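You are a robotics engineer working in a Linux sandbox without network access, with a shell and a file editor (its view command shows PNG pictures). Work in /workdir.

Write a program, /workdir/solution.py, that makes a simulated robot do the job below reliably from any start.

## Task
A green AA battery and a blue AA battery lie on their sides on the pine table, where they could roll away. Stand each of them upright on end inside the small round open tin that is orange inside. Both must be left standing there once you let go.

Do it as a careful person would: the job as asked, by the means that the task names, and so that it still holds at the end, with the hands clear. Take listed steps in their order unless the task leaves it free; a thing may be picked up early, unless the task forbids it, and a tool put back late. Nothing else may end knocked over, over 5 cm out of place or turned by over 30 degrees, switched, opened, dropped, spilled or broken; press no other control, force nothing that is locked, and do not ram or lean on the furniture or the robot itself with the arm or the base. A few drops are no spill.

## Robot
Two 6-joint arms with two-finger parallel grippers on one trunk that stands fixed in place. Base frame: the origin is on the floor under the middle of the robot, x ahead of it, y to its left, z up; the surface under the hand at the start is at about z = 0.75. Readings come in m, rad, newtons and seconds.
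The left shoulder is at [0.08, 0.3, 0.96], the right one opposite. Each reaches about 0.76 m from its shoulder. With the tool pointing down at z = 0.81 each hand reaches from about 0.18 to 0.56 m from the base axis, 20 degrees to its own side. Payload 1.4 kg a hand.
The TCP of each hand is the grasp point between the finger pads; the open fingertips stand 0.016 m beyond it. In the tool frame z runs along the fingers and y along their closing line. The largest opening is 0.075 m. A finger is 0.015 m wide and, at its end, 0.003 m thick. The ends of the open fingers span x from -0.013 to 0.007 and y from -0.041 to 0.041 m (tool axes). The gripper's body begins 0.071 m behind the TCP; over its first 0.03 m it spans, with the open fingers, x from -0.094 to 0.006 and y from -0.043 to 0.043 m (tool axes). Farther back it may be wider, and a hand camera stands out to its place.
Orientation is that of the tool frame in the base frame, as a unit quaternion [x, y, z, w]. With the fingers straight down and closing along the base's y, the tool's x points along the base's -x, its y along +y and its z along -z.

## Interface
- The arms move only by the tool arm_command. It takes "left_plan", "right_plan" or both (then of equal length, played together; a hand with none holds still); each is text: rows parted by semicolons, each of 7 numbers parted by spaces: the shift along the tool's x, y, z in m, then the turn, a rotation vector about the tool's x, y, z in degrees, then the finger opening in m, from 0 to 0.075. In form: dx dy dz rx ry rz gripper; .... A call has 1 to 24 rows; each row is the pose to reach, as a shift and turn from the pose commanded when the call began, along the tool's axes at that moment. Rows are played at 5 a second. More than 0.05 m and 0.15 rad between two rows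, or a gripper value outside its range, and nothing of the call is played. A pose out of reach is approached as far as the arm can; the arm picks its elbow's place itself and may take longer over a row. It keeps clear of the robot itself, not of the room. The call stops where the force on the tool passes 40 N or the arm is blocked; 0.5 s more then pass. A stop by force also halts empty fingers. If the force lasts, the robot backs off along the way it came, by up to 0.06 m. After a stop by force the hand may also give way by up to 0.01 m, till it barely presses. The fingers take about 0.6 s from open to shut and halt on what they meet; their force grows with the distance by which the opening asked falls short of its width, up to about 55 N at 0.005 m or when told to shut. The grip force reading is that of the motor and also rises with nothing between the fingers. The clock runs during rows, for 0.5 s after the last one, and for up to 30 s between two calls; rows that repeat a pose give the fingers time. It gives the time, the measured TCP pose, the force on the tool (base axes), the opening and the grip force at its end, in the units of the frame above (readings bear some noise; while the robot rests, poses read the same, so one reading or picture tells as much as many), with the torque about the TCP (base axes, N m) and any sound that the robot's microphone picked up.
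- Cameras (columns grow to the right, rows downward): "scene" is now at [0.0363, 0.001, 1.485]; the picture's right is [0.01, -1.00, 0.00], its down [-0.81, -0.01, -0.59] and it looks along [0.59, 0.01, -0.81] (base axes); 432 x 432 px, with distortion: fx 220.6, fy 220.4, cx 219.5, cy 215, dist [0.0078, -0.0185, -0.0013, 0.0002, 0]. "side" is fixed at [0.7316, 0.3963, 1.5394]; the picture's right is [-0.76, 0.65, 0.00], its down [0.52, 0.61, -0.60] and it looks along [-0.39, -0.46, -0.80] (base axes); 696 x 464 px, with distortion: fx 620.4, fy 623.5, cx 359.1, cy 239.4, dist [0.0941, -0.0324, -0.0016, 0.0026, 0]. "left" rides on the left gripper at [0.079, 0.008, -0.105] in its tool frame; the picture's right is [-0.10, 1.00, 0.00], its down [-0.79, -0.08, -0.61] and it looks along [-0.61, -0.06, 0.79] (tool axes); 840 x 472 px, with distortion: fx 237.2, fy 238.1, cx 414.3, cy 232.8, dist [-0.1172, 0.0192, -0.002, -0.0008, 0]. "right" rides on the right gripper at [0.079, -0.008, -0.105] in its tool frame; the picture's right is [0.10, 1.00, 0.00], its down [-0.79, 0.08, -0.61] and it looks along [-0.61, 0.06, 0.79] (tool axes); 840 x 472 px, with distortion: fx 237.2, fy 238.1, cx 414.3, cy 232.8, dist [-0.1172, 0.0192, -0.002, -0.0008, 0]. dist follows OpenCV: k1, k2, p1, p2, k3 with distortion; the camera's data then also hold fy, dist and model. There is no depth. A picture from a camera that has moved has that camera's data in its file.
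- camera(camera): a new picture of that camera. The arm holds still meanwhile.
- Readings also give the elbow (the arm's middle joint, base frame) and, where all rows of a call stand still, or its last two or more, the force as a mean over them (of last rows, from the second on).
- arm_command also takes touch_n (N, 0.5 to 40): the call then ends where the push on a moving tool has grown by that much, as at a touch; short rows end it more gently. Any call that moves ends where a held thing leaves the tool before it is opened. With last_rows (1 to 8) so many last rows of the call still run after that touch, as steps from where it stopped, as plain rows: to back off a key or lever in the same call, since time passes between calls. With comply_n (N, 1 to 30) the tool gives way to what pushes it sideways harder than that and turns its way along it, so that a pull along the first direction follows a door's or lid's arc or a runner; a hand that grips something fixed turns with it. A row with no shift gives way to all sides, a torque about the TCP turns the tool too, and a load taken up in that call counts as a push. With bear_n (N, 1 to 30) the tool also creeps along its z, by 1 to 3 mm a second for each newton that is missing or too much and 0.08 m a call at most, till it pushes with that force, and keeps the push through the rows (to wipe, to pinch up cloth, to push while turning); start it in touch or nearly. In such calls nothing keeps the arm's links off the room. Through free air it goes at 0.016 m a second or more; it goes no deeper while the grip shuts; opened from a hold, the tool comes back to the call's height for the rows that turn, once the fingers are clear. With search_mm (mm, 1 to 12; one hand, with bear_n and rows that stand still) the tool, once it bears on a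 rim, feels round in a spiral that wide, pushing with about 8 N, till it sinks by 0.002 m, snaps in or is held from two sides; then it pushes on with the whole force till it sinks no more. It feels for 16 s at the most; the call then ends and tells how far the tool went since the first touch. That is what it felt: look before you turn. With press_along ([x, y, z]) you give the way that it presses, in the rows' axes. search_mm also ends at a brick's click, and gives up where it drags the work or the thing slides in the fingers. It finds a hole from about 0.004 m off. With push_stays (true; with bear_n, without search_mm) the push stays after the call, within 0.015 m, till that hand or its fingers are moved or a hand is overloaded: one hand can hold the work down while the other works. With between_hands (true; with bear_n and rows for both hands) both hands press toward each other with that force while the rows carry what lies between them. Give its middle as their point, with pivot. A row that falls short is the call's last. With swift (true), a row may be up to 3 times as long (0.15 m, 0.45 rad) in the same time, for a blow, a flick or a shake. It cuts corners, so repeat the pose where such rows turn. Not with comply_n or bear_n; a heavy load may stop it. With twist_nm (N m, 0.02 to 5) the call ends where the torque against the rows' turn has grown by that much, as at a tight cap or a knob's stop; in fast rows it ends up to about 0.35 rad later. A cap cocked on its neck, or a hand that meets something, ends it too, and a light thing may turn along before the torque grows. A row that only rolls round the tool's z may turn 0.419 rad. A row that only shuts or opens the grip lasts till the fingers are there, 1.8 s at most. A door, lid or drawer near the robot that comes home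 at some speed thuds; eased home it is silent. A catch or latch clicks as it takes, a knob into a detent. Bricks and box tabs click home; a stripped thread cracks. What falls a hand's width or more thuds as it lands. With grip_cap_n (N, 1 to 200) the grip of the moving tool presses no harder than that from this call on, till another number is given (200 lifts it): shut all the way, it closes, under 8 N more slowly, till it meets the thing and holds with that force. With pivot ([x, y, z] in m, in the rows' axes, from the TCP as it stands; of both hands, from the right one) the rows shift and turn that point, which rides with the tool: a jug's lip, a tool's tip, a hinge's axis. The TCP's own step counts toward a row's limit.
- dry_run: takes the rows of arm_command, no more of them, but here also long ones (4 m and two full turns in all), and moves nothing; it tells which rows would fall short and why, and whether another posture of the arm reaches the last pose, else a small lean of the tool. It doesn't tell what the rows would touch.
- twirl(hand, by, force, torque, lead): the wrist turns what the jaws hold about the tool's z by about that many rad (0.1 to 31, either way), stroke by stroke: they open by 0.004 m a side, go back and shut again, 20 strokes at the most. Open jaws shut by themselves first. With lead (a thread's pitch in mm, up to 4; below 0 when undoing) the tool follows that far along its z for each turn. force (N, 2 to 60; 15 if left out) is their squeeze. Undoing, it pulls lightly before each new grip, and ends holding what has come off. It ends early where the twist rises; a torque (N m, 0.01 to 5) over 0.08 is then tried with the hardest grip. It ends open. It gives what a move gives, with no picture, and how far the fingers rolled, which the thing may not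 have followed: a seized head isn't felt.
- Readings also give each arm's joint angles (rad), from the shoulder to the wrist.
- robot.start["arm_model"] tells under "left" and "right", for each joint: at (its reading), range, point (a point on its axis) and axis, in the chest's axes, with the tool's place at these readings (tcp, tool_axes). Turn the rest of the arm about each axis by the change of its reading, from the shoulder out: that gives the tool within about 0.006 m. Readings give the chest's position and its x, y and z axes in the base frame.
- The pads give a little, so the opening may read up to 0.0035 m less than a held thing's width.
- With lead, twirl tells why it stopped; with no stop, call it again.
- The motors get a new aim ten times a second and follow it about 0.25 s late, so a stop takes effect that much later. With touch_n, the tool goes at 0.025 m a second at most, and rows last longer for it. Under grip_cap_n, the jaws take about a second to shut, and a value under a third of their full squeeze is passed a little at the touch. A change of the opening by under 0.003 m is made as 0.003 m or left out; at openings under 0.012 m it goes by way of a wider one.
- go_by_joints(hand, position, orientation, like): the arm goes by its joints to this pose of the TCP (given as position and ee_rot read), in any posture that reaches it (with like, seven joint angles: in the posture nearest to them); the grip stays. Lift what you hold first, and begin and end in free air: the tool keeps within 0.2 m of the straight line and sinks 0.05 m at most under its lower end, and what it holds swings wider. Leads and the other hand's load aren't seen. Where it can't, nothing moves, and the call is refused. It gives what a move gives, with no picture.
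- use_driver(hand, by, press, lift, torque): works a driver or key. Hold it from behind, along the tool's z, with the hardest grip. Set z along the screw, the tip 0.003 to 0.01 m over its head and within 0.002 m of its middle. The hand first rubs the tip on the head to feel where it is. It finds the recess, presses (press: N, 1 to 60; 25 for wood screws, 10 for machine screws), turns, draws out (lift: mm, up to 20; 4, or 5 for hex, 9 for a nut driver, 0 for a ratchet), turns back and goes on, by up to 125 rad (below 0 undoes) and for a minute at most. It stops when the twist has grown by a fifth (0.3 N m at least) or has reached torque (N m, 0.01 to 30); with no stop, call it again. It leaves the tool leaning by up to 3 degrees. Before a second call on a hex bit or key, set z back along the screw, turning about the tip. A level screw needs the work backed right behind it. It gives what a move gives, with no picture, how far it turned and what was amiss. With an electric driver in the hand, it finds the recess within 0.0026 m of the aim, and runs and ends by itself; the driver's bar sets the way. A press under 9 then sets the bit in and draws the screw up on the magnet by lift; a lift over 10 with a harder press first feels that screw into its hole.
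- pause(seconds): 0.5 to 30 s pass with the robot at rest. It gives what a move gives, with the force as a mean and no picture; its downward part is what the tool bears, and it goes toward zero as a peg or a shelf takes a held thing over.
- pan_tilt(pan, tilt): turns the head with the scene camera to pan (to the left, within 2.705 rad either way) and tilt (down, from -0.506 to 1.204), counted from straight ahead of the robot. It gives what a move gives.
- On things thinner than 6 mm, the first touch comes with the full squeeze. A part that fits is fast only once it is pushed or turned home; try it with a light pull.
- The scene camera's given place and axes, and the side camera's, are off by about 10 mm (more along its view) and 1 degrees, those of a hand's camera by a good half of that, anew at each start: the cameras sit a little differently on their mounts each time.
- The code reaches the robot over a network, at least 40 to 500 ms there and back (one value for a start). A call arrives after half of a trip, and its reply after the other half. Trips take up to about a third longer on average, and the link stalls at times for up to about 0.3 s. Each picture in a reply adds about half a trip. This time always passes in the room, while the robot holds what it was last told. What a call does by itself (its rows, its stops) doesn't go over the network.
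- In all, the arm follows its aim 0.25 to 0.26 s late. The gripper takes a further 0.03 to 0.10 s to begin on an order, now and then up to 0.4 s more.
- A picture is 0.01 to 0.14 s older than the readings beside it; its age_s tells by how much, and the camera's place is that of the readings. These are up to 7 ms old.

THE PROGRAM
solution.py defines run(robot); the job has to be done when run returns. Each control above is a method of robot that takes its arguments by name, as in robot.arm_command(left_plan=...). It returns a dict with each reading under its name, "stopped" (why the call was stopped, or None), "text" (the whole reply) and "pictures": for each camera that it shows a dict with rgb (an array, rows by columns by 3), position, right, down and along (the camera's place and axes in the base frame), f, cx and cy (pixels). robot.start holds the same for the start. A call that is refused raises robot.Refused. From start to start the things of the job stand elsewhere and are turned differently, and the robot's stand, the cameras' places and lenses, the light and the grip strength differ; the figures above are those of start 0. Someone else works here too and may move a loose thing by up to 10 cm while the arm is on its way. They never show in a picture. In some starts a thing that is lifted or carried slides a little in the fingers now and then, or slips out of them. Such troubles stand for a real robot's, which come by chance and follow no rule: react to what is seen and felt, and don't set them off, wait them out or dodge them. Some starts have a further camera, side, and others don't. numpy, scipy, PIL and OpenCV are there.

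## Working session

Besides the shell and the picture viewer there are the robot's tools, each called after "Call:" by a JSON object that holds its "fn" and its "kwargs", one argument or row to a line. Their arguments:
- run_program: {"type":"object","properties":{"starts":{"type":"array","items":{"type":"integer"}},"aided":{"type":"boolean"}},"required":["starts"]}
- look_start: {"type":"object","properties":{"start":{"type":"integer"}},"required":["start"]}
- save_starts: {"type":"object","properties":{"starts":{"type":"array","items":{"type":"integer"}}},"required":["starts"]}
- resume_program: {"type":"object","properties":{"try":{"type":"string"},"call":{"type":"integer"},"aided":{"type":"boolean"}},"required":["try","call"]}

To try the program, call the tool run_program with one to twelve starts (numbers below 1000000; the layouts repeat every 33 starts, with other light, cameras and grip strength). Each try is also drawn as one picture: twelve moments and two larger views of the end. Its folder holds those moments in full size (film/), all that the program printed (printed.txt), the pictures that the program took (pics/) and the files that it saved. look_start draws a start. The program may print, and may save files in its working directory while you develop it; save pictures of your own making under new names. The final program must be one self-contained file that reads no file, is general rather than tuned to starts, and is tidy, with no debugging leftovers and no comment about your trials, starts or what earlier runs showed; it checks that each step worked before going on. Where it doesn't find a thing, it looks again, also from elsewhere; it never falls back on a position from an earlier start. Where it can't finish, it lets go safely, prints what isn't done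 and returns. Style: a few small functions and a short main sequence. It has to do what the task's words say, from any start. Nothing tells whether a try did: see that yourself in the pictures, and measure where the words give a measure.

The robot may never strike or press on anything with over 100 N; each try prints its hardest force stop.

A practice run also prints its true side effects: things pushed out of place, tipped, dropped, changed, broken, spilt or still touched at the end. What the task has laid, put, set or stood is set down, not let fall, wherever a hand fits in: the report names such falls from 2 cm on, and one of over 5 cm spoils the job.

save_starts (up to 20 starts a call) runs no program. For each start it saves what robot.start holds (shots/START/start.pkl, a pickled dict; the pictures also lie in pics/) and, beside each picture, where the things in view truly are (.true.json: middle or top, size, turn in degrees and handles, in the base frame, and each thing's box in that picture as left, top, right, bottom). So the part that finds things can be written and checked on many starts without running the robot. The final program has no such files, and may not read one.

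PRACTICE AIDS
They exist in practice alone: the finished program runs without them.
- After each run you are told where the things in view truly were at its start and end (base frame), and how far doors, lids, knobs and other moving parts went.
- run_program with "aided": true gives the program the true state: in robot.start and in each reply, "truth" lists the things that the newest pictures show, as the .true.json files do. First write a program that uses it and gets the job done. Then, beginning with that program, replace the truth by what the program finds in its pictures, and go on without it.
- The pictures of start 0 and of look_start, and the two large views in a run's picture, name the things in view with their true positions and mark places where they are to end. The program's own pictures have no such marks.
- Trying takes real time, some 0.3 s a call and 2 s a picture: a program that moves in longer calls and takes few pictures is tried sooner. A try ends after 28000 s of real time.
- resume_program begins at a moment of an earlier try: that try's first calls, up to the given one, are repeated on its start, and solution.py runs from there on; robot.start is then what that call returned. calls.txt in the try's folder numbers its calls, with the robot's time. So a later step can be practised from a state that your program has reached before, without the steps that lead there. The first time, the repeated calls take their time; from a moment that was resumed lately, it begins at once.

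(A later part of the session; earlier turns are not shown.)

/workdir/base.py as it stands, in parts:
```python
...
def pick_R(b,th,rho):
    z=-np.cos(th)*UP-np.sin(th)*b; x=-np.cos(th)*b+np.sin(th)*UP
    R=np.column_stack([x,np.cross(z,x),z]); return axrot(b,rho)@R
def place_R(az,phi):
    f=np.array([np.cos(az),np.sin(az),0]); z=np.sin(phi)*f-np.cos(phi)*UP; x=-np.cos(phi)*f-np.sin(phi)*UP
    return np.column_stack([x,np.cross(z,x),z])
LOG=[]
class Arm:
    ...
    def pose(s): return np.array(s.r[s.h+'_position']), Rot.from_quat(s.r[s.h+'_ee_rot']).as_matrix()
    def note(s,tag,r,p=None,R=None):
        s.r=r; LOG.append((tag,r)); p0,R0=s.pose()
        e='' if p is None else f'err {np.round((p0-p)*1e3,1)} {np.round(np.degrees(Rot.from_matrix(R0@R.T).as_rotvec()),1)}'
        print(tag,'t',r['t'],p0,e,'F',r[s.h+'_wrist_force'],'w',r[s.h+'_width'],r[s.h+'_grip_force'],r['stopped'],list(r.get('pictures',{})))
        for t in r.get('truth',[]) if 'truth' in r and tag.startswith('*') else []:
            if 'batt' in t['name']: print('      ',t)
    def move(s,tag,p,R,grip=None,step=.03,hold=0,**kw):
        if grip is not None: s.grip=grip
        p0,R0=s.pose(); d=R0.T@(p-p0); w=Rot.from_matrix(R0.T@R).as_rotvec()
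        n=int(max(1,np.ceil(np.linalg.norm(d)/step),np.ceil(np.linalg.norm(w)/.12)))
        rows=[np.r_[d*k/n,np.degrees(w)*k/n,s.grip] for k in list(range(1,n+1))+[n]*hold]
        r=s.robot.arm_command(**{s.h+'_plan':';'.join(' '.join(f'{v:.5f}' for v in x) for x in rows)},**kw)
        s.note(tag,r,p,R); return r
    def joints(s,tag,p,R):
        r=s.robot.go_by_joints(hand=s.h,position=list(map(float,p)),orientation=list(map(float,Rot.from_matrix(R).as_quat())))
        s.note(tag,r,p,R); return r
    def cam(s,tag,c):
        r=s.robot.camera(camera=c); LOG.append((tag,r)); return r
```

Call:
{"fn": "run_program", "kwargs": {
  "starts": [0],
  "aided": true
}}

```text
start 0: the program ran to its end; ended at 30 s after 27 calls; force stops 0; side effects: none; picture: runs/004_start0/film.png
truly, at the start (base frame, m): rechargeable aa battery middle [0.468, 0.178, 0.757], turned 43.0 degrees; round pick tin middle [0.624, 0.03, 0.84], turned 0.0 degrees; rechargeable aa battery middle [0.578, -0.149, 0.757], turned 85.0 degrees; lid middle [0.644, 0.03, 0.82], turned 0.0 degrees; eraser middle [0.754, 0.25, 0.756], turned 0.0 degrees; tin of toffees middle [0.644, 0.03, 0.788], turned 0.0 degrees
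truly, at the end (base frame, m): rechargeable aa battery middle [0.468, 0.178, 0.757], turned 43.0 degrees; round pick tin middle [0.624, 0.03, 0.84], turned 0.0 degrees; rechargeable aa battery middle [0.578, -0.149, 0.757], turned 85.0 degrees; lid middle [0.644, 0.03, 0.82], turned 0.0 degrees; tin of toffees middle [0.644, 0.03, 0.788], turned 0.0 degrees; eraser middle [0.754, 0.25, 0.756], turned 0.0 degrees; pick tin lid middle [0.804, -0.15, 0.753], turned 0.0 degrees
05, 0.014, 0.014], 'yaw': 85.0, 'tilt': 0, 'foot_top_z': [0.75, 0.764]}
*down t 25.6 [0.624  0.0299 0.896 ] err [ 0.  -0.1 47. ] [0.1 0.1 0.1] F [0.9, -0.6, 0.3] w 0.0 42.2 stopped in row 2 (left hand): the force on the tool changed by as much as was asked; the commanded pose now lies on the row's line, as far along as the tool got []
       {'name': 'rechargeable aa battery', 'centre': [0.468, 0.178, 0.757], 'size': [0.05, 0.014, 0.014], 'yaw': 43.0, 'tilt': 0, 'foot_top_z': [0.75, 0.764]}
       {'name': 'rechargeable aa battery', 'centre': [0.578, -0.149, 0.757], 'size': [0.05, 0.014, 0.014], 'yaw': 85.0, 'tilt': 0, 'foot_top_z': [0.75, 0.764]}
t: 25.6
left_position: [0.624, 0.0299, 0.896]
left_ee_rot: [0.189, 0.822, -0.12, 0.523]
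left_wrist_force: [0.9, -0.6, 0.3]
left_wrist_torque: [-0.01, -0.02, -0.01]
left_width: 0.0
left_grip_force: 42.2
left_joint angles: [0.445, 0.757, 0.0, 1.524, -0.272, 1.564, -0.003]
left_elbow: [0.242, 0.213, 1.1521]
right_position: [0.5007, -0.1329, 0.924]
right_ee_rot: [-0.387, 0.841, 0.159, 0.343]
right_wrist_force: [0.6, -0.7, 0.0]
right_wrist_torque: [-0.01, -0.01, -0.02]
right_width: 0.075
right_grip_force: 0.0
right_joint angles: [0.26, 0.358, 0.0, 1.759, 0.347, 1.162, -0.457]
right_elbow: [0.1678, -0.271, 1.2069]
left joints allow a turn about the tool's z of: [2.094, -2.094]
chest position: [-0.0, -0.0001, 0.9601]
chest axes: [[1.0, 0.0, 0.0], [0.0, 1.0, 0.0], [0.0, 0.0, 1.0]]
head pan, tilt: [0.014, 0.939]
stopped in row 2 (left hand): the force on the tool changed by as much as was asked; the commanded pose now lies on the row's line, as far along as the tool got
*open t 27.4 [0.6222 0.0305 0.8942] err [-1.8  0.6 -1.8] [ 0.1  0.7 -0.3] F [-0.4, 0.1, -1.5] w 0.0241 0.0 None []
       {'name': 'rechargeable aa battery', 'centre': [0.468, 0.178, 0.757], 'size': [0.05, 0.014, 0.014], 'yaw': 43.0, 'tilt': 0, 'foot_top_z': [0.75, 0.764]}
       {'name': 'rechargeable aa battery', 'centre': [0.578, -0.149, 0.757], 'size': [0.05, 0.014, 0.014], 'yaw': 85.0, 'tilt': 0, 'foot_top_z': [0.75, 0.764]}
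*back t 29.3 [0.5839 0.0486 0.9114] err [ 2.4 -1.8 -3.9] [ 0.4  0.8 -0.1] F [6.4, -2.9, -0.6] w 0.0241 0.1 None []
       {'name': 'rechargeable aa battery', 'centre': [0.468, 0.178, 0.757], 'size': [0.05, 0.014, 0.014], 'yaw': 43.0, 'tilt': 0, 'foot_top_z': [0.75, 0.764]}
       {'name': 'rechargeable aa battery', 'centre': [0.578, -0.149, 0.757], 'size': [0.05, 0.014, 0.014], 'yaw': 85.0, 'tilt': 0, 'foot_top_z': [0.75, 0.764]}
```

```bash
cd /workdir; grep -v "^  \|^left\|^right\|^chest\|^head\|^t:" runs/004_start0/printed.txt | cut -c1-230; ls runs/004_start0 runs/004_start0/pics; cat runs/004_start0/calls.txt | cut -c1-100 | head -8
```

```text
hover t 1.3 [0.4752 0.1847 0.8851] err [1.3 1.2 3.1] [-0.2 -1.   0.1] F [-9.1, 1.6, -2.1] w 0.075 0.0 None []
*hover2 t 2.3 [0.4723 0.1834 0.8821] err [-1.6 -0.1  0.1] [ 0.1  0.7 -0.1] F [-11.2, 2.7, -1.0] w 0.075 0.1 None []
hover3 t 3.4 [0.4751 0.1831 0.8819] err [ 1.2 -0.4 -0.1] [ 0.1  0.1 -0.1] F [4.3, -0.2, 1.0] w 0.075 0.1 None []
low t 5.1 [0.4737 0.1826 0.8016] err [-0.2 -0.9 -0.4] [ 0.5 -0.6 -0. ] F [-12.3, 1.1, 0.8] w 0.04 0.1 None []
low2 t 6.3 [0.4738 0.183  0.8031] err [-0.1 -0.5  1.1] [-0.1 -0.2 -0.1] F [-0.8, -0.6, 0.4] w 0.04 0.0 None []
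obs t 7.8 [0.4216 0.0226 0.8559] err [1.6 2.6 5.9] [ 0.7 -0.3 -0.2] F [-0.2, 0.9, 3.1] w 0.075 0.1 None []
down t 9.8 [0.4715 0.1833 0.7996] err [-2.4 -0.2 47.6] [-0.1  0.8 -0. ] F [-2.2, 0.2, -0.9] w 0.04 0.0 stopped in row 3 (left hand): the force on the tool changed by as much as was asked; the commanded pose now lies on the row's l
stopped in row 3 (left hand): the force on the tool changed by as much as was asked; the commanded pose now lies on the row's line, as far along as the tool got
up t 10.8 [0.4715 0.1834 0.7996] err [ 0.   0.1 -2. ] [-0.1  0.8  0.1] F [0.5, 0.0, -1.0] w 0.04 0.1 None []
*close t 12.1 [0.471  0.1835 0.7993] err [-0.5  0.1 -0.3] [ 0.1  0.1 -0. ] F [3.4, -1.0, -0.8] w 0.0 42.1 None []
*lift t 13.4 [0.4727 0.1835 0.8091] err [-1.2  0.  -2.9] [-0.2  0.   0.1] F [12.6, -1.2, -3.1] w 0.0 42.0 None []
*lift t 16.0 [0.4739 0.1848 0.9604] err [ 0.   1.3 -1.6] [-0.1  0.4  0.2] F [2.1, -0.3, -2.5] w 0.0 42.7 None []
obs t 17.3 [ 0.5002 -0.1325  0.9238] err [ 0.2 -2.5 -6.2] [-0.5  0.5 -0.6] F [-0.4, -0.7, -2.0] w 0.075 0.0 None []
over t 18.9 [0.6254 0.0312 0.9879] err [1.4 1.2 8.9] [-0.3 -0.4  0.3] F [1.4, -1.6, 2.9] w 0.0 42.7 None []
*over2 t 19.9 [0.6226 0.0308 0.9791] err [-1.4  0.8  0.1] [ 0.1 -0.1  0.2] F [2.5, -0.7, 2.9] w 0.0 42.2 None []
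*over3 t 22.0 [0.6249 0.0296 0.9289] err [ 0.9 -0.4 -0.1] [-0.1 -0.1  0. ] F [0.9, -0.4, 2.7] w 0.0 42.4 None []
*over4 t 23.6 [0.6241 0.03   0.8982] err [ 0.1  0.  -0.8] [-0. -0. -0.] F [0.7, -1.1, 2.7] w 0.0 41.9 None []
*down t 25.6 [0.624  0.0299 0.896 ] err [ 0.  -0.1 47. ] [0.1 0.1 0.1] F [0.9, -0.6, 0.3] w 0.0 42.2 stopped in row 2 (left hand): the force on the tool changed by as much as was asked; the commanded pose now lies on the row's lin
stopped in row 2 (left hand): the force on the tool changed by as much as was asked; the commanded pose now lies on the row's line, as far along as the tool got
*open t 27.4 [0.6222 0.0305 0.8942] err [-1.8  0.6 -1.8] [ 0.1  0.7 -0.3] F [-0.4, 0.1, -1.5] w 0.0241 0.0 None []
*back t 29.3 [0.5839 0.0486 0.9114] err [ 2.4 -1.8 -3.9] [ 0.4  0.8 -0.1] F [6.4, -2.9, -0.6] w 0.0241 0.1 None []
runs/004_start0:
calls.txt
film
film.png
log.pkl
pics
printed.txt
solution.py

runs/004_start0/pics:
000_left.json
000_left.png
000_right.json
000_right.png
000_scene.json
000_scene.png
000_side.json
000_side.png
008_right.json
008_right.png
014_right.json
014_right.png
020_right.json
020_right.png
023_right.json
023_right.png
025_right.json
025_right.png
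027_right.json
027_right.png
030_right.json
030_right.png
032_right.json
032_right.png
1 1.3 s go_by_joints
2 2.3 s arm_command
3 3.4 s arm_command
4 5.1 s arm_command
5 6.3 s arm_command
6 7.8 s go_by_joints
7 8.2 s camera
8 9.8 s arm_command
```

```bash
cd /workdir; cat > mt.py <<'E'
import sys,cv2,numpy as np,glob
# mt.py out cols scale crop(x0,y0,x1,y1 or -) files...
out,cols,sc,crop=sys.argv[1],int(sys.argv[2]),float(sys.argv[3]),sys.argv[4]
ims=[]
for f in sys.argv[5:]:
    im=cv2.imread(f)
    if crop!='-':
        x0,y0,x1,y1=map(int,crop.split(',')); im=im[y0:y1,x0:x1]
    im=cv2.resize(im,None,fx=sc,fy=sc,interpolation=cv2.INTER_CUBIC if sc>1 else cv2.INTER_AREA)
    cv2.putText(im,f.split('/')[-1][:-4],(5,18),0,.55,(255,255,255),1); ims.append(im)
h=max(i.shape[0] for i in ims); w=max(i.shape[1] for i in ims)
ims=[cv2.copyMakeBorder(i,0,h-i.shape[0],0,w-i.shape[1],0) for i in ims]
while len(ims)%cols: ims.append(np.zeros_like(ims[0]))
cv2.imwrite(out,np.vstack([np.hstack(ims[i:i+cols]) for i in range(0,len(ims),cols)]))
E
python3 mt.py v/a.png 2 1 - runs/004_start0/pics/0{08,14,20,25}_right.png
```

```text
(no output)
```

View /workdir/v/a.png

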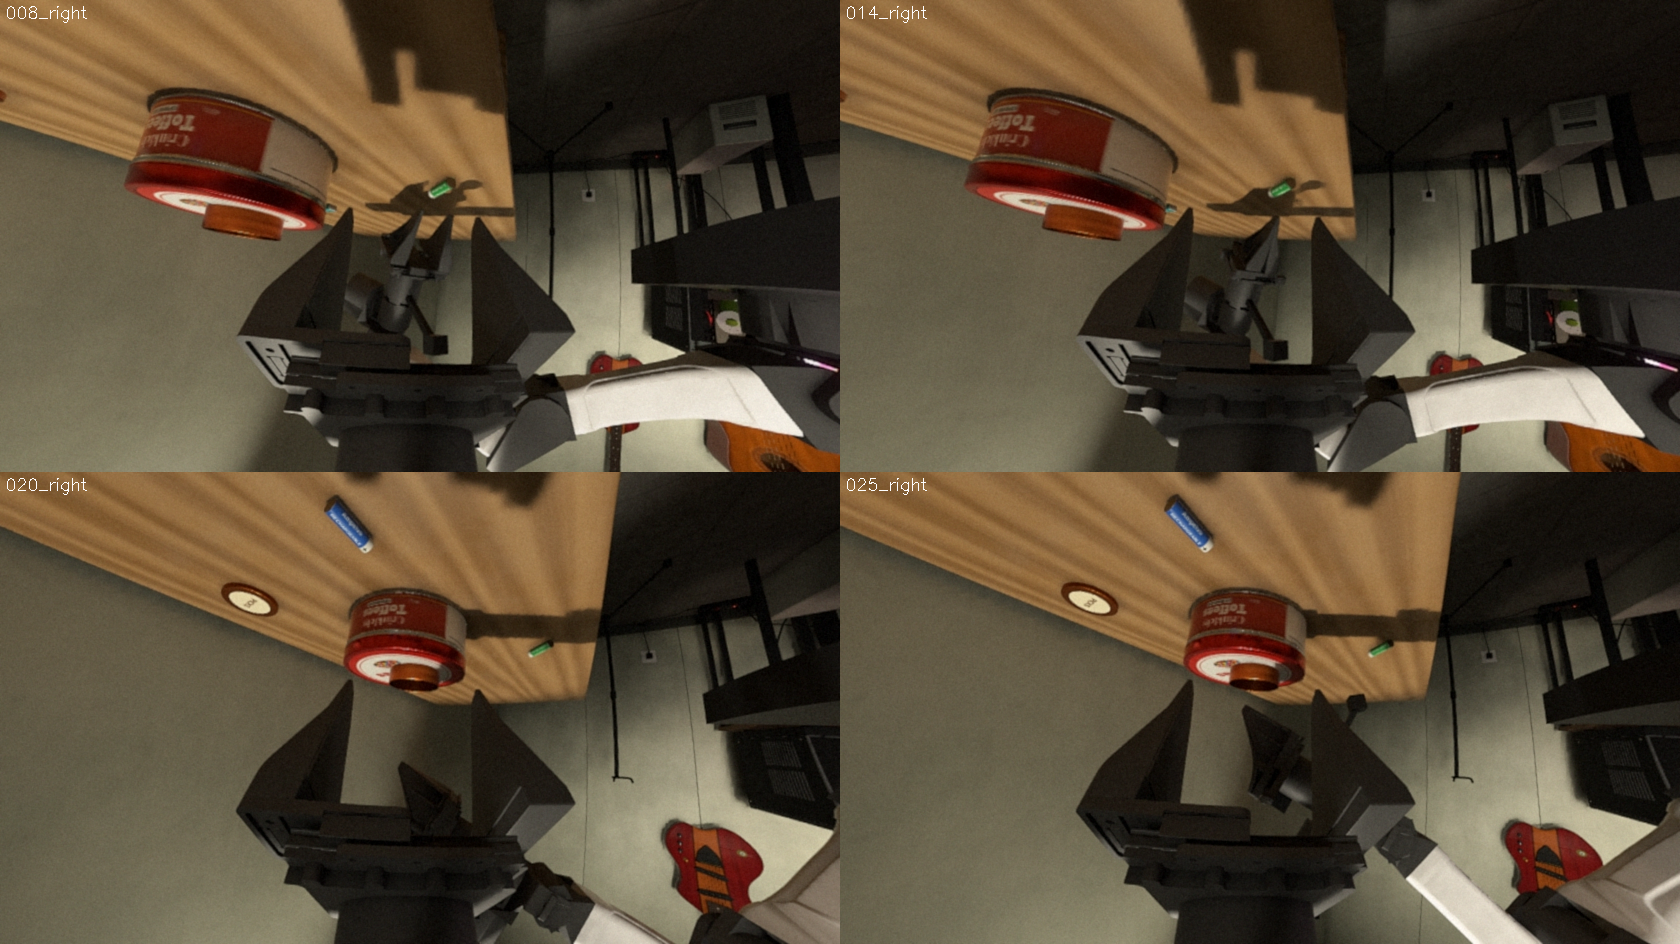

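```bash
cd /workdir; cat base.py > solution.py; cat >> solution.py <<'E'
def run(robot):
  try:
    L=Arm(robot,'left'); Rr=Arm(robot,'right')
    def look(*cs):
        for c in cs: r=L.cam('pic',c)
        for t in r.get('truth',[]):
            if 'batt' in t['name'] and t['centre'][1]>-.1: print('      ',t['centre'],t['yaw'],t['tilt'],t['foot_top_z'],t['size'])
    c=np.array([.468,.178,.757]); y=np.radians(43); b=np.array([np.cos(y),np.sin(y),0]); tin=np.array([.624,.03,.829])
    R=pick_R(b,np.radians(25),0); g=c+.008*b+[0,0,.005]
    R0=pick_R(b,0,0)
    r=L.joints('hover',g+[0,0,.12],R0); look('left')
    L.move('low',g+[0,0,.04],R,grip=.04); look('left')
    Ro=place_R(np.radians(60),np.radians(45))
    Rr.joints('obs',np.array([.44,.08,.82]),Ro)
    L.move('low',g+[0,0,.02],R); look('left','right')
    r=L.move('down',g-[0,0,.015],R,touch_n=6,step=.005); look('left','right')
    r=L.move('up',L.pose()[0]+[0,0,.003],R)
    r=L.move('close',*L.pose(),grip=0); look('left','right')
    L.move('lift',g+[0,0,.05],R); look('left','right')
    Rr.joints('obs',np.array([.54,-.10,.93]),place_R(np.radians(50),np.radians(30)))
    L.move('lift',g+[0,0,.2],pick_R(b,-.2,0))
    P=place_R(np.radians(-26),np.radians(65))
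    L.joints('over',tin+[0,0,.15],P)
    L.move('over2',tin+[0,0,.15],P); look('left','right')
    L.move('over3',tin+[0,0,.10],P); look('left','right')
    L.move('over4',tin+[0,0,.06],P); look('left','right')
    r=L.move('down',tin+[0,0,.02],P,touch_n=5,step=.005); look('left','right')
    L.move('open',*L.pose(),grip=.024); look('left','right')
    L.move('back',L.pose()[0]-.05*P[:,2],P); look('left','right')
  finally:
    pickle.dump(LOG,open('log.pkl','wb'))
E
sed -i "s/r\['stopped'\],list(r.get('pictures',{})))/(r['stopped'] or '')[:60])/" base.py solution.py
```

```text
(no output)
```

Call:
{"fn": "run_program", "kwargs": {
  "starts": [0],
  "aided": true
}}

```text
start 0: the program ran to its end; ended at 37 s after 39 calls; force stops 0; side effects: none; picture: runs/005_start0/film.png
truly, at the start (base frame, m): rechargeable aa battery middle [0.468, 0.178, 0.757], turned 43.0 degrees; round pick tin middle [0.624, 0.03, 0.84], turned 0.0 degrees; rechargeable aa battery middle [0.578, -0.149, 0.757], turned 85.0 degrees; lid middle [0.644, 0.03, 0.82], turned 0.0 degrees; eraser middle [0.754, 0.25, 0.756], turned 0.0 degrees; tin of toffees middle [0.644, 0.03, 0.788], turned 0.0 degrees
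truly, at the end (base frame, m): rechargeable aa battery middle [0.466, 0.178, 0.757], turned 43.0 degrees; round pick tin middle [0.586, 0.052, 0.84], turned -10.0 degrees; rechargeable aa battery middle [0.578, -0.149, 0.757], turned 85.0 degrees; lid middle [0.644, 0.03, 0.82], turned 0.0 degrees; tin of toffees middle [0.644, 0.03, 0.788], turned 0.0 degrees; eraser middle [0.754, 0.25, 0.756], turned 0.0 degrees; pick tin lid middle [0.804, -0.15, 0.753], turned 0.0 degrees
 [0.4728 0.1821 0.8011] err [-1.1 -1.4 -0.9] [ 0.8  0.3 -0.1] F [-4.3, 0.0, 0.9] w 0.04 0.1 
       [0.468, 0.178, 0.757] 43.0 0 [0.75, 0.764] [0.05, 0.014, 0.014]
obs t 5.6 [0.4406 0.0841 0.8291] err [0.6 4.1 9.1] [ 1.  -0.4 -0.2] F [-0.1, -0.3, 2.7] w 0.075 0.1 
low t 6.7 [0.4741 0.1834 0.7858] err [ 0.2 -0.1  3.8] [-0.1 -0.2  0.1] F [4.6, -1.7, 0.3] w 0.04 0.1 
       [0.468, 0.178, 0.757] 43.0 0 [0.75, 0.764] [0.05, 0.014, 0.014]
down t 9.3 [0.4721 0.1832 0.7796] err [-1.8 -0.3 32.6] [0.  0.5 0.1] F [-3.0, 0.1, -0.5] w 0.04 0.1 stopped in row 3 (left hand): the force on the tool changed 
       [0.468, 0.178, 0.757] 43.0 0 [0.75, 0.764] [0.05, 0.014, 0.014]
up t 11.6 [0.4712 0.1836 0.7791] err [-0.9  0.4 -3.5] [-0.1  0.6  0. ] F [13.0, -1.2, -2.6] w 0.04 0.0 
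close t 13.0 [0.4688 0.1821 0.7829] err [-2.4 -1.5  3.8] [-0.7  0.9  0.3] F [0.8, 0.3, -0.7] w 0.0 42.3 
       [0.466, 0.178, 0.757] 43.0 0 [0.75, 0.764] [0.05, 0.014, 0.014]
lift t 15.2 [0.4732 0.184  0.803 ] err [-0.7  0.5 -9. ] [-0.2 -0.  -0.2] F [-4.9, -1.0, -1.4] w 0.0 42.3 
       [0.466, 0.178, 0.757] 43.0 0 [0.75, 0.764] [0.05, 0.014, 0.014]
obs t 17.8 [ 0.5404 -0.1025  0.9324] err [ 0.4 -2.5  2.4] [ 0.  -0.3 -0.7] F [-7.9, -2.2, -2.7] w 0.075 0.1 
lift t 19.9 [0.4729 0.1848 0.9646] err [-1.   1.3  2.6] [ 0.4 -0.3  0.1] F [4.0, -0.8, -0.2] w 0.0 42.6 
over t 21.4 [0.6252 0.0307 0.9889] err [1.2 0.7 9.9] [-0.5 -0.9  0.5] F [2.9, -0.7, 3.0] w 0.0 42.2 
over2 t 22.5 [0.6244 0.0296 0.9801] err [ 0.4 -0.4  1.1] [-0.  -0.2 -0. ] F [0.5, -0.1, 3.2] w 0.0 42.4 
       [0.466, 0.178, 0.757] 43.0 0 [0.75, 0.764] [0.05, 0.014, 0.014]
over3 t 24.9 [0.6231 0.0315 0.926 ] err [-0.9  1.5 -3. ] [0.2 0.4 0. ] F [-1.6, 0.3, 3.5] w 0.0 41.9 
       [0.466, 0.178, 0.757] 43.0 0 [0.75, 0.764] [0.05, 0.014, 0.014]
over4 t 27.2 [0.6237 0.0294 0.8901] err [-0.3 -0.6  1.1] [-0.   0.1 -0.2] F [0.9, -0.7, 2.3] w 0.0 42.8 
       [0.466, 0.178, 0.757] 43.0 0 [0.75, 0.764] [0.05, 0.014, 0.014]
down t 31.1 [0.6246 0.0285 0.8522] err [ 0.6 -1.5  3.2] [-0.2 -0.2 -0.3] F [0.3, -0.2, 2.3] w 0.0 41.9 
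       [0.466, 0.178, 0.757] 43.0 0 [0.75, 0.764] [0.05, 0.014, 0.014]
open t 33.5 [0.6249 0.0283 0.8526] err [ 0.3 -0.2  0.4] [-0.1 -0.1  0.1] F [-1.0, 1.2, 2.8] w 0.0241 0.0 
       [0.466, 0.178, 0.757] 43.0 0 [0.75, 0.764] [0.05, 0.014, 0.014]
back t 35.8 [0.5815 0.0493 0.8551] err [ -2.7   1.1 -18.6] [ 0.8  1.4 -0.1] F [6.6, -4.0, -2.5] w 0.0241 0.0 
       [0.466, 0.178, 0.757] 43.0 0 [0.75, 0.764] [0.05, 0.014, 0.014]
```

```bash
cd /workdir; ls runs/005_start0/pics/*.png | xargs -n1 basename | tr '\n' ' '; P=runs/005_start0/pics; python3 mt.py v/a.png 3 1.6 250,90,580,330 $(ls $P/*_left.png | sed -n 4,6p) $(ls $P/*_right.png | sed -n 2,4p) $(ls $P/*_left.png | sed -n 9,11p) $(ls $P/*_right.png | sed -n 7,9p)
```

```text
000_left.png 000_right.png 000_scene.png 000_side.png 002_left.png 004_left.png 008_left.png 009_right.png 011_left.png 012_right.png 016_left.png 017_right.png 019_left.png 020_right.png 026_left.png 028_right.png 030_left.png 031_right.png 033_left.png 034_right.png 037_left.png 038_right.png 041_left.png 042_right.png 044_left.png 045_right.png 
```

View /workdir/v/a.png

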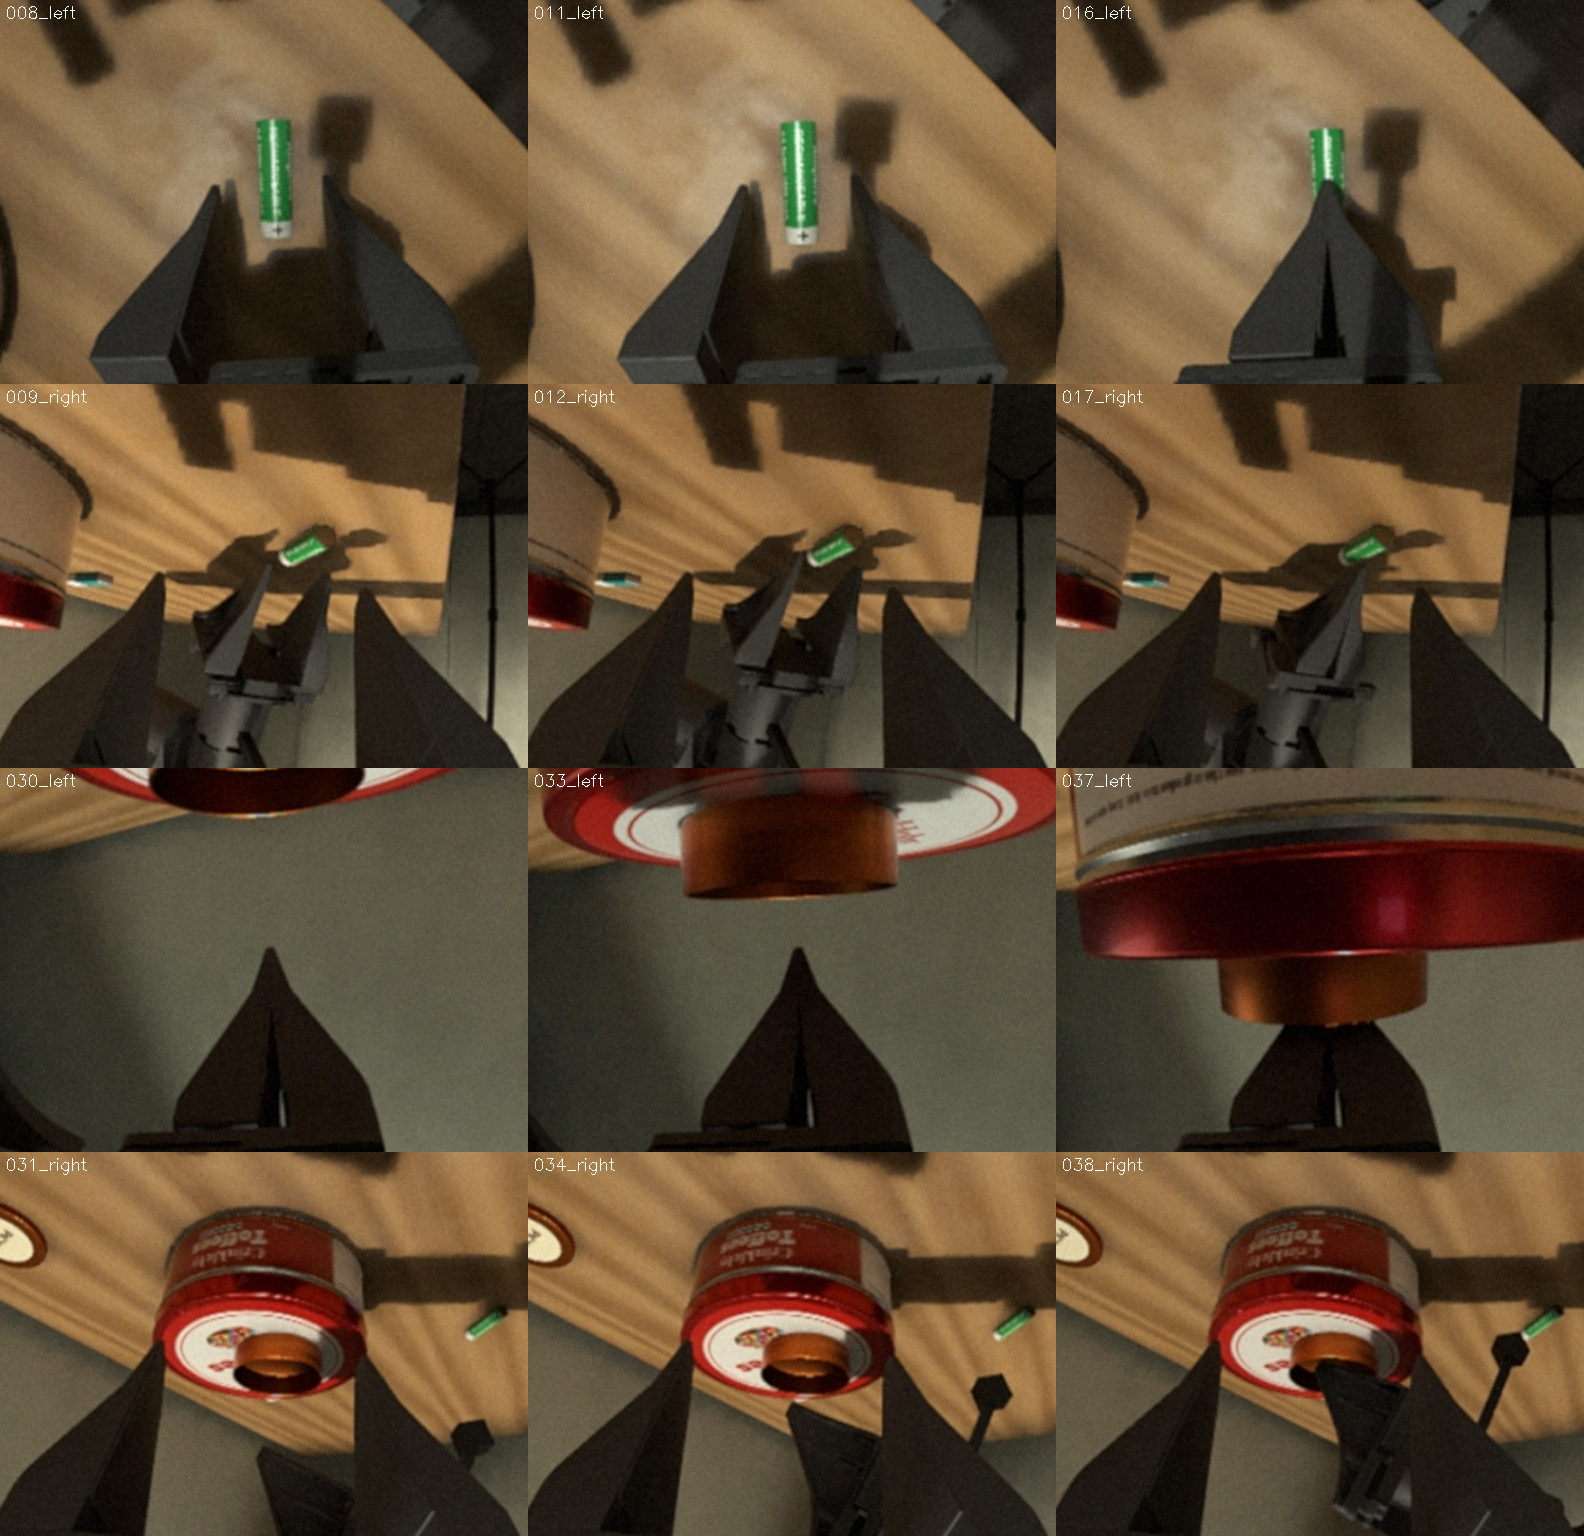

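```bash
cd /workdir; P=runs/005_start0/pics; python3 mt.py v/a.png 2 1 - $P/002_left.png $P/026_left.png $P/030_left.png $P/033_left.png
```

```text
(no output)
```

View /workdir/v/a.png

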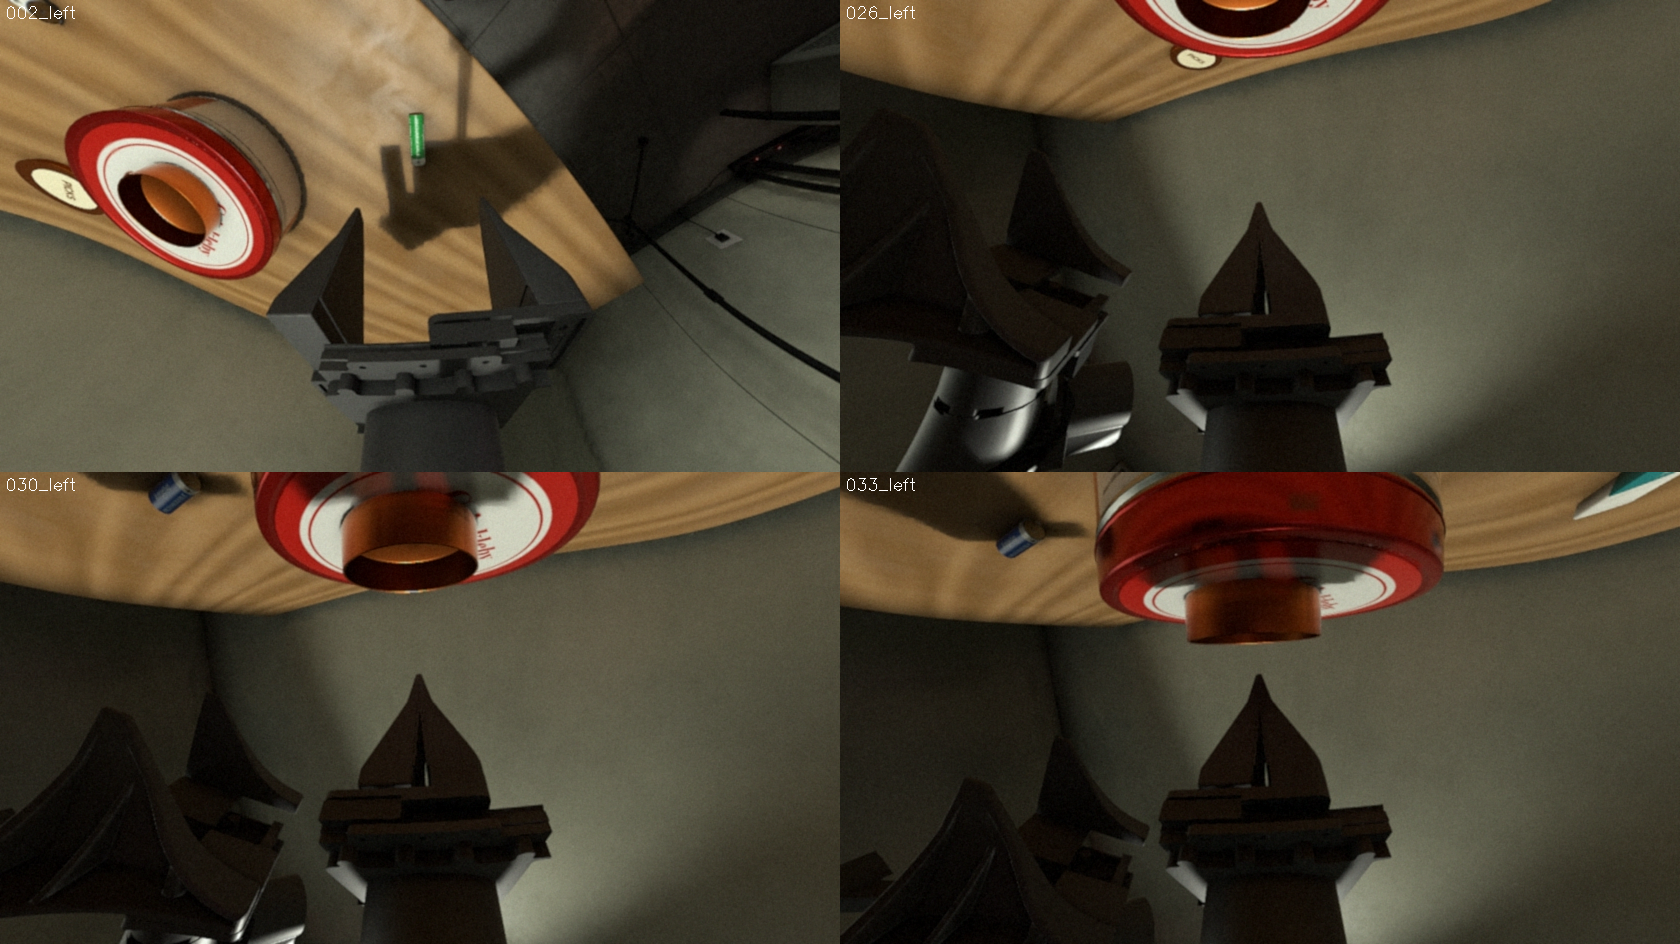

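```bash
cd /workdir; cat > vis.py <<'E'
import numpy as np, cv2, pickle
from scipy.spatial.transform import Rotation as Rot
from scipy.optimize import least_squares
from scipy.ndimage import map_coordinates
class View:
    def __init__(s,pic):
        s.rgb=pic['rgb']; s.p=np.array(pic['position'],float); s.R=np.column_stack([pic['right'],pic['down'],pic['along']])
        s.K=np.array([[pic['f'],0,pic['cx']],[0,pic.get('fy',pic['f']),pic['cy']],[0,0,1]]); s.dist=np.array(pic.get('dist',np.zeros(5)),float)
    def pixc(s,P): return cv2.projectPoints(np.ascontiguousarray(np.reshape(P,(-1,3)),float),np.zeros(3),np.zeros(3),s.K,s.dist)[0][:,0]
    def pix(s,P): return s.pixc((np.reshape(P,(-1,3))-s.p)@s.R)
    def rays(s,uv):
        xy=cv2.undistortPointsIter(np.reshape(uv,(-1,1,2)).astype(float),s.K,s.dist,None,None,(3,60,1e-4))[:,0]
        return np.c_[xy,np.ones(len(xy))]@s.R.T
    def on_plane(s,uv,z):
        d=s.rays(uv); return s.p+d*((z-s.p[2])/d[:,2:])
def circle(c,r,n=90):
    a=np.linspace(0,2*np.pi,n,endpoint=False); return c+r*np.c_[np.cos(a),np.sin(a),0*a]
def draw(v,curves,box=None,sc=3):
    allp=np.vstack(curves)
    if box is None: box=[*np.maximum(allp.min(0)-25,0).astype(int),*(allp.max(0)+25).astype(int)]
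    x0,y0,x1,y1=box; im=cv2.resize(np.ascontiguousarray(v.rgb[y0:y1,x0:x1,::-1]),None,fx=sc,fy=sc,interpolation=cv2.INTER_CUBIC)
    for c,col in zip(curves,[(255,255,0),(255,0,255),(0,255,0),(0,255,255),(255,128,0)]*3):
        for p in c: cv2.circle(im,tuple(((p-[x0,y0]+.5)*sc).astype(int)),1,col,-1)
    return im
def tile(ims,cols,out):
    h=max(i.shape[0] for i in ims); w=max(i.shape[1] for i in ims)
    ims=[cv2.copyMakeBorder(i,0,h-i.shape[0],0,w-i.shape[1],0) for i in ims]
    while len(ims)%cols: ims.append(np.zeros_like(ims[0]))
    cv2.imwrite(out,np.vstack([np.hstack(ims[i:i+cols]) for i in range(0,len(ims),cols)]))
def pics(run):
    return [(c,p,r) for tag,r in pickle.load(open(run+'/log.pkl','rb')) for c,p in r.get('pictures',{}).items()]
E
python3 - <<'E'
from vis import *
ims=[]
for c,p,r in pics('runs/005_start0'):
    v=View(p); cs=[v.pix(circle(np.array([.624,.03,z]),.037)) for z in(.851,.829)]+[v.pix(circle(np.array([.644,.03,.829]),.072))]
    ims.append((c,v,cs))
print([c for c,_,_ in ims])
tile([draw(v,cs,sc=2) for c,v,cs in [ims[i] for i in (0,1,2,12,13,14)]],3,'v/a.png')
E
```

```text
['left', 'left', 'left', 'right', 'left', 'right', 'left', 'right', 'left', 'right', 'left', 'right', 'left', 'right', 'left', 'right', 'left', 'right', 'left', 'right', 'left', 'right']
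```

View /workdir/v/a.png

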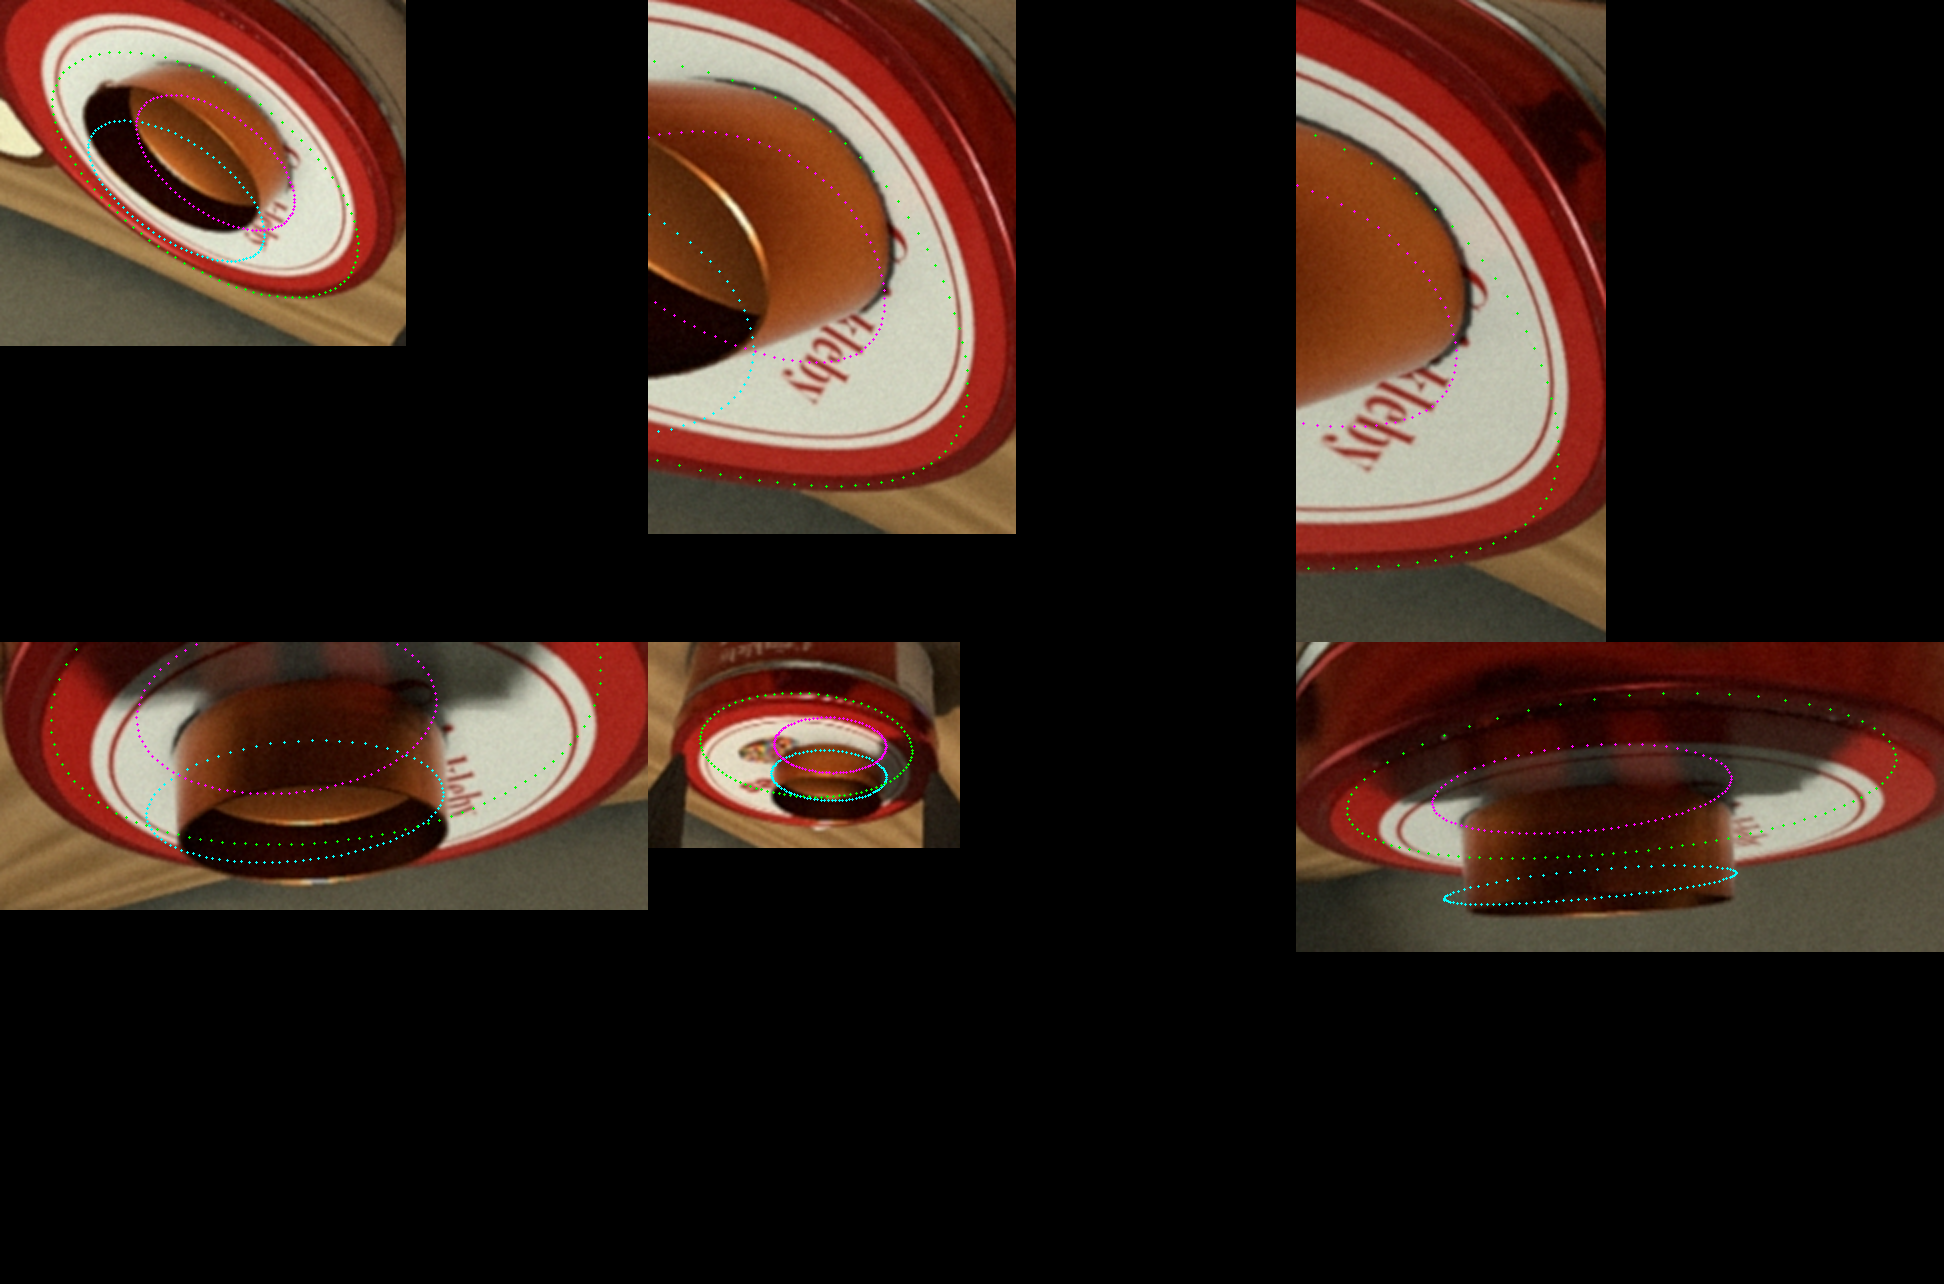

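```bash
cd /workdir; python3 - <<'E'
from vis import *
ims=[]
for s in (0,24,20,32,4,19):
    st=pickle.load(open(f'shots/{s}/start.pkl','rb')); v=View(st['pictures']['scene'])
    xs=np.arange(1.1,-.1,-.003); ys=np.arange(.8,-.8,-.003); X,Y=np.meshgrid(xs,ys,indexing='ij')
    uv=v.pix(np.stack([X,Y,0*X+.75],-1)).reshape(*X.shape,2).astype(np.float32)
    im=cv2.remap(np.ascontiguousarray(v.rgb[:,:,::-1]),uv,None,cv2.INTER_LINEAR)
    for x in np.arange(0,1.1,.2): cv2.line(im,(0,int((1.1-x)/.003)),(8,int((1.1-x)/.003)),(255,255,255))
    for y in (.3,-.3): cv2.circle(im,(int((.8-y)/.003),int((1.1-.06)/.003)),4,(0,255,255),-1); cv2.circle(im,(int((.8-y)/.003),int((1.1-.398)/.003)),3,(255,0,255),-1)
    ims.append(im)
tile(ims,3,'v/a.png')
E
```

```text
(no output)
```

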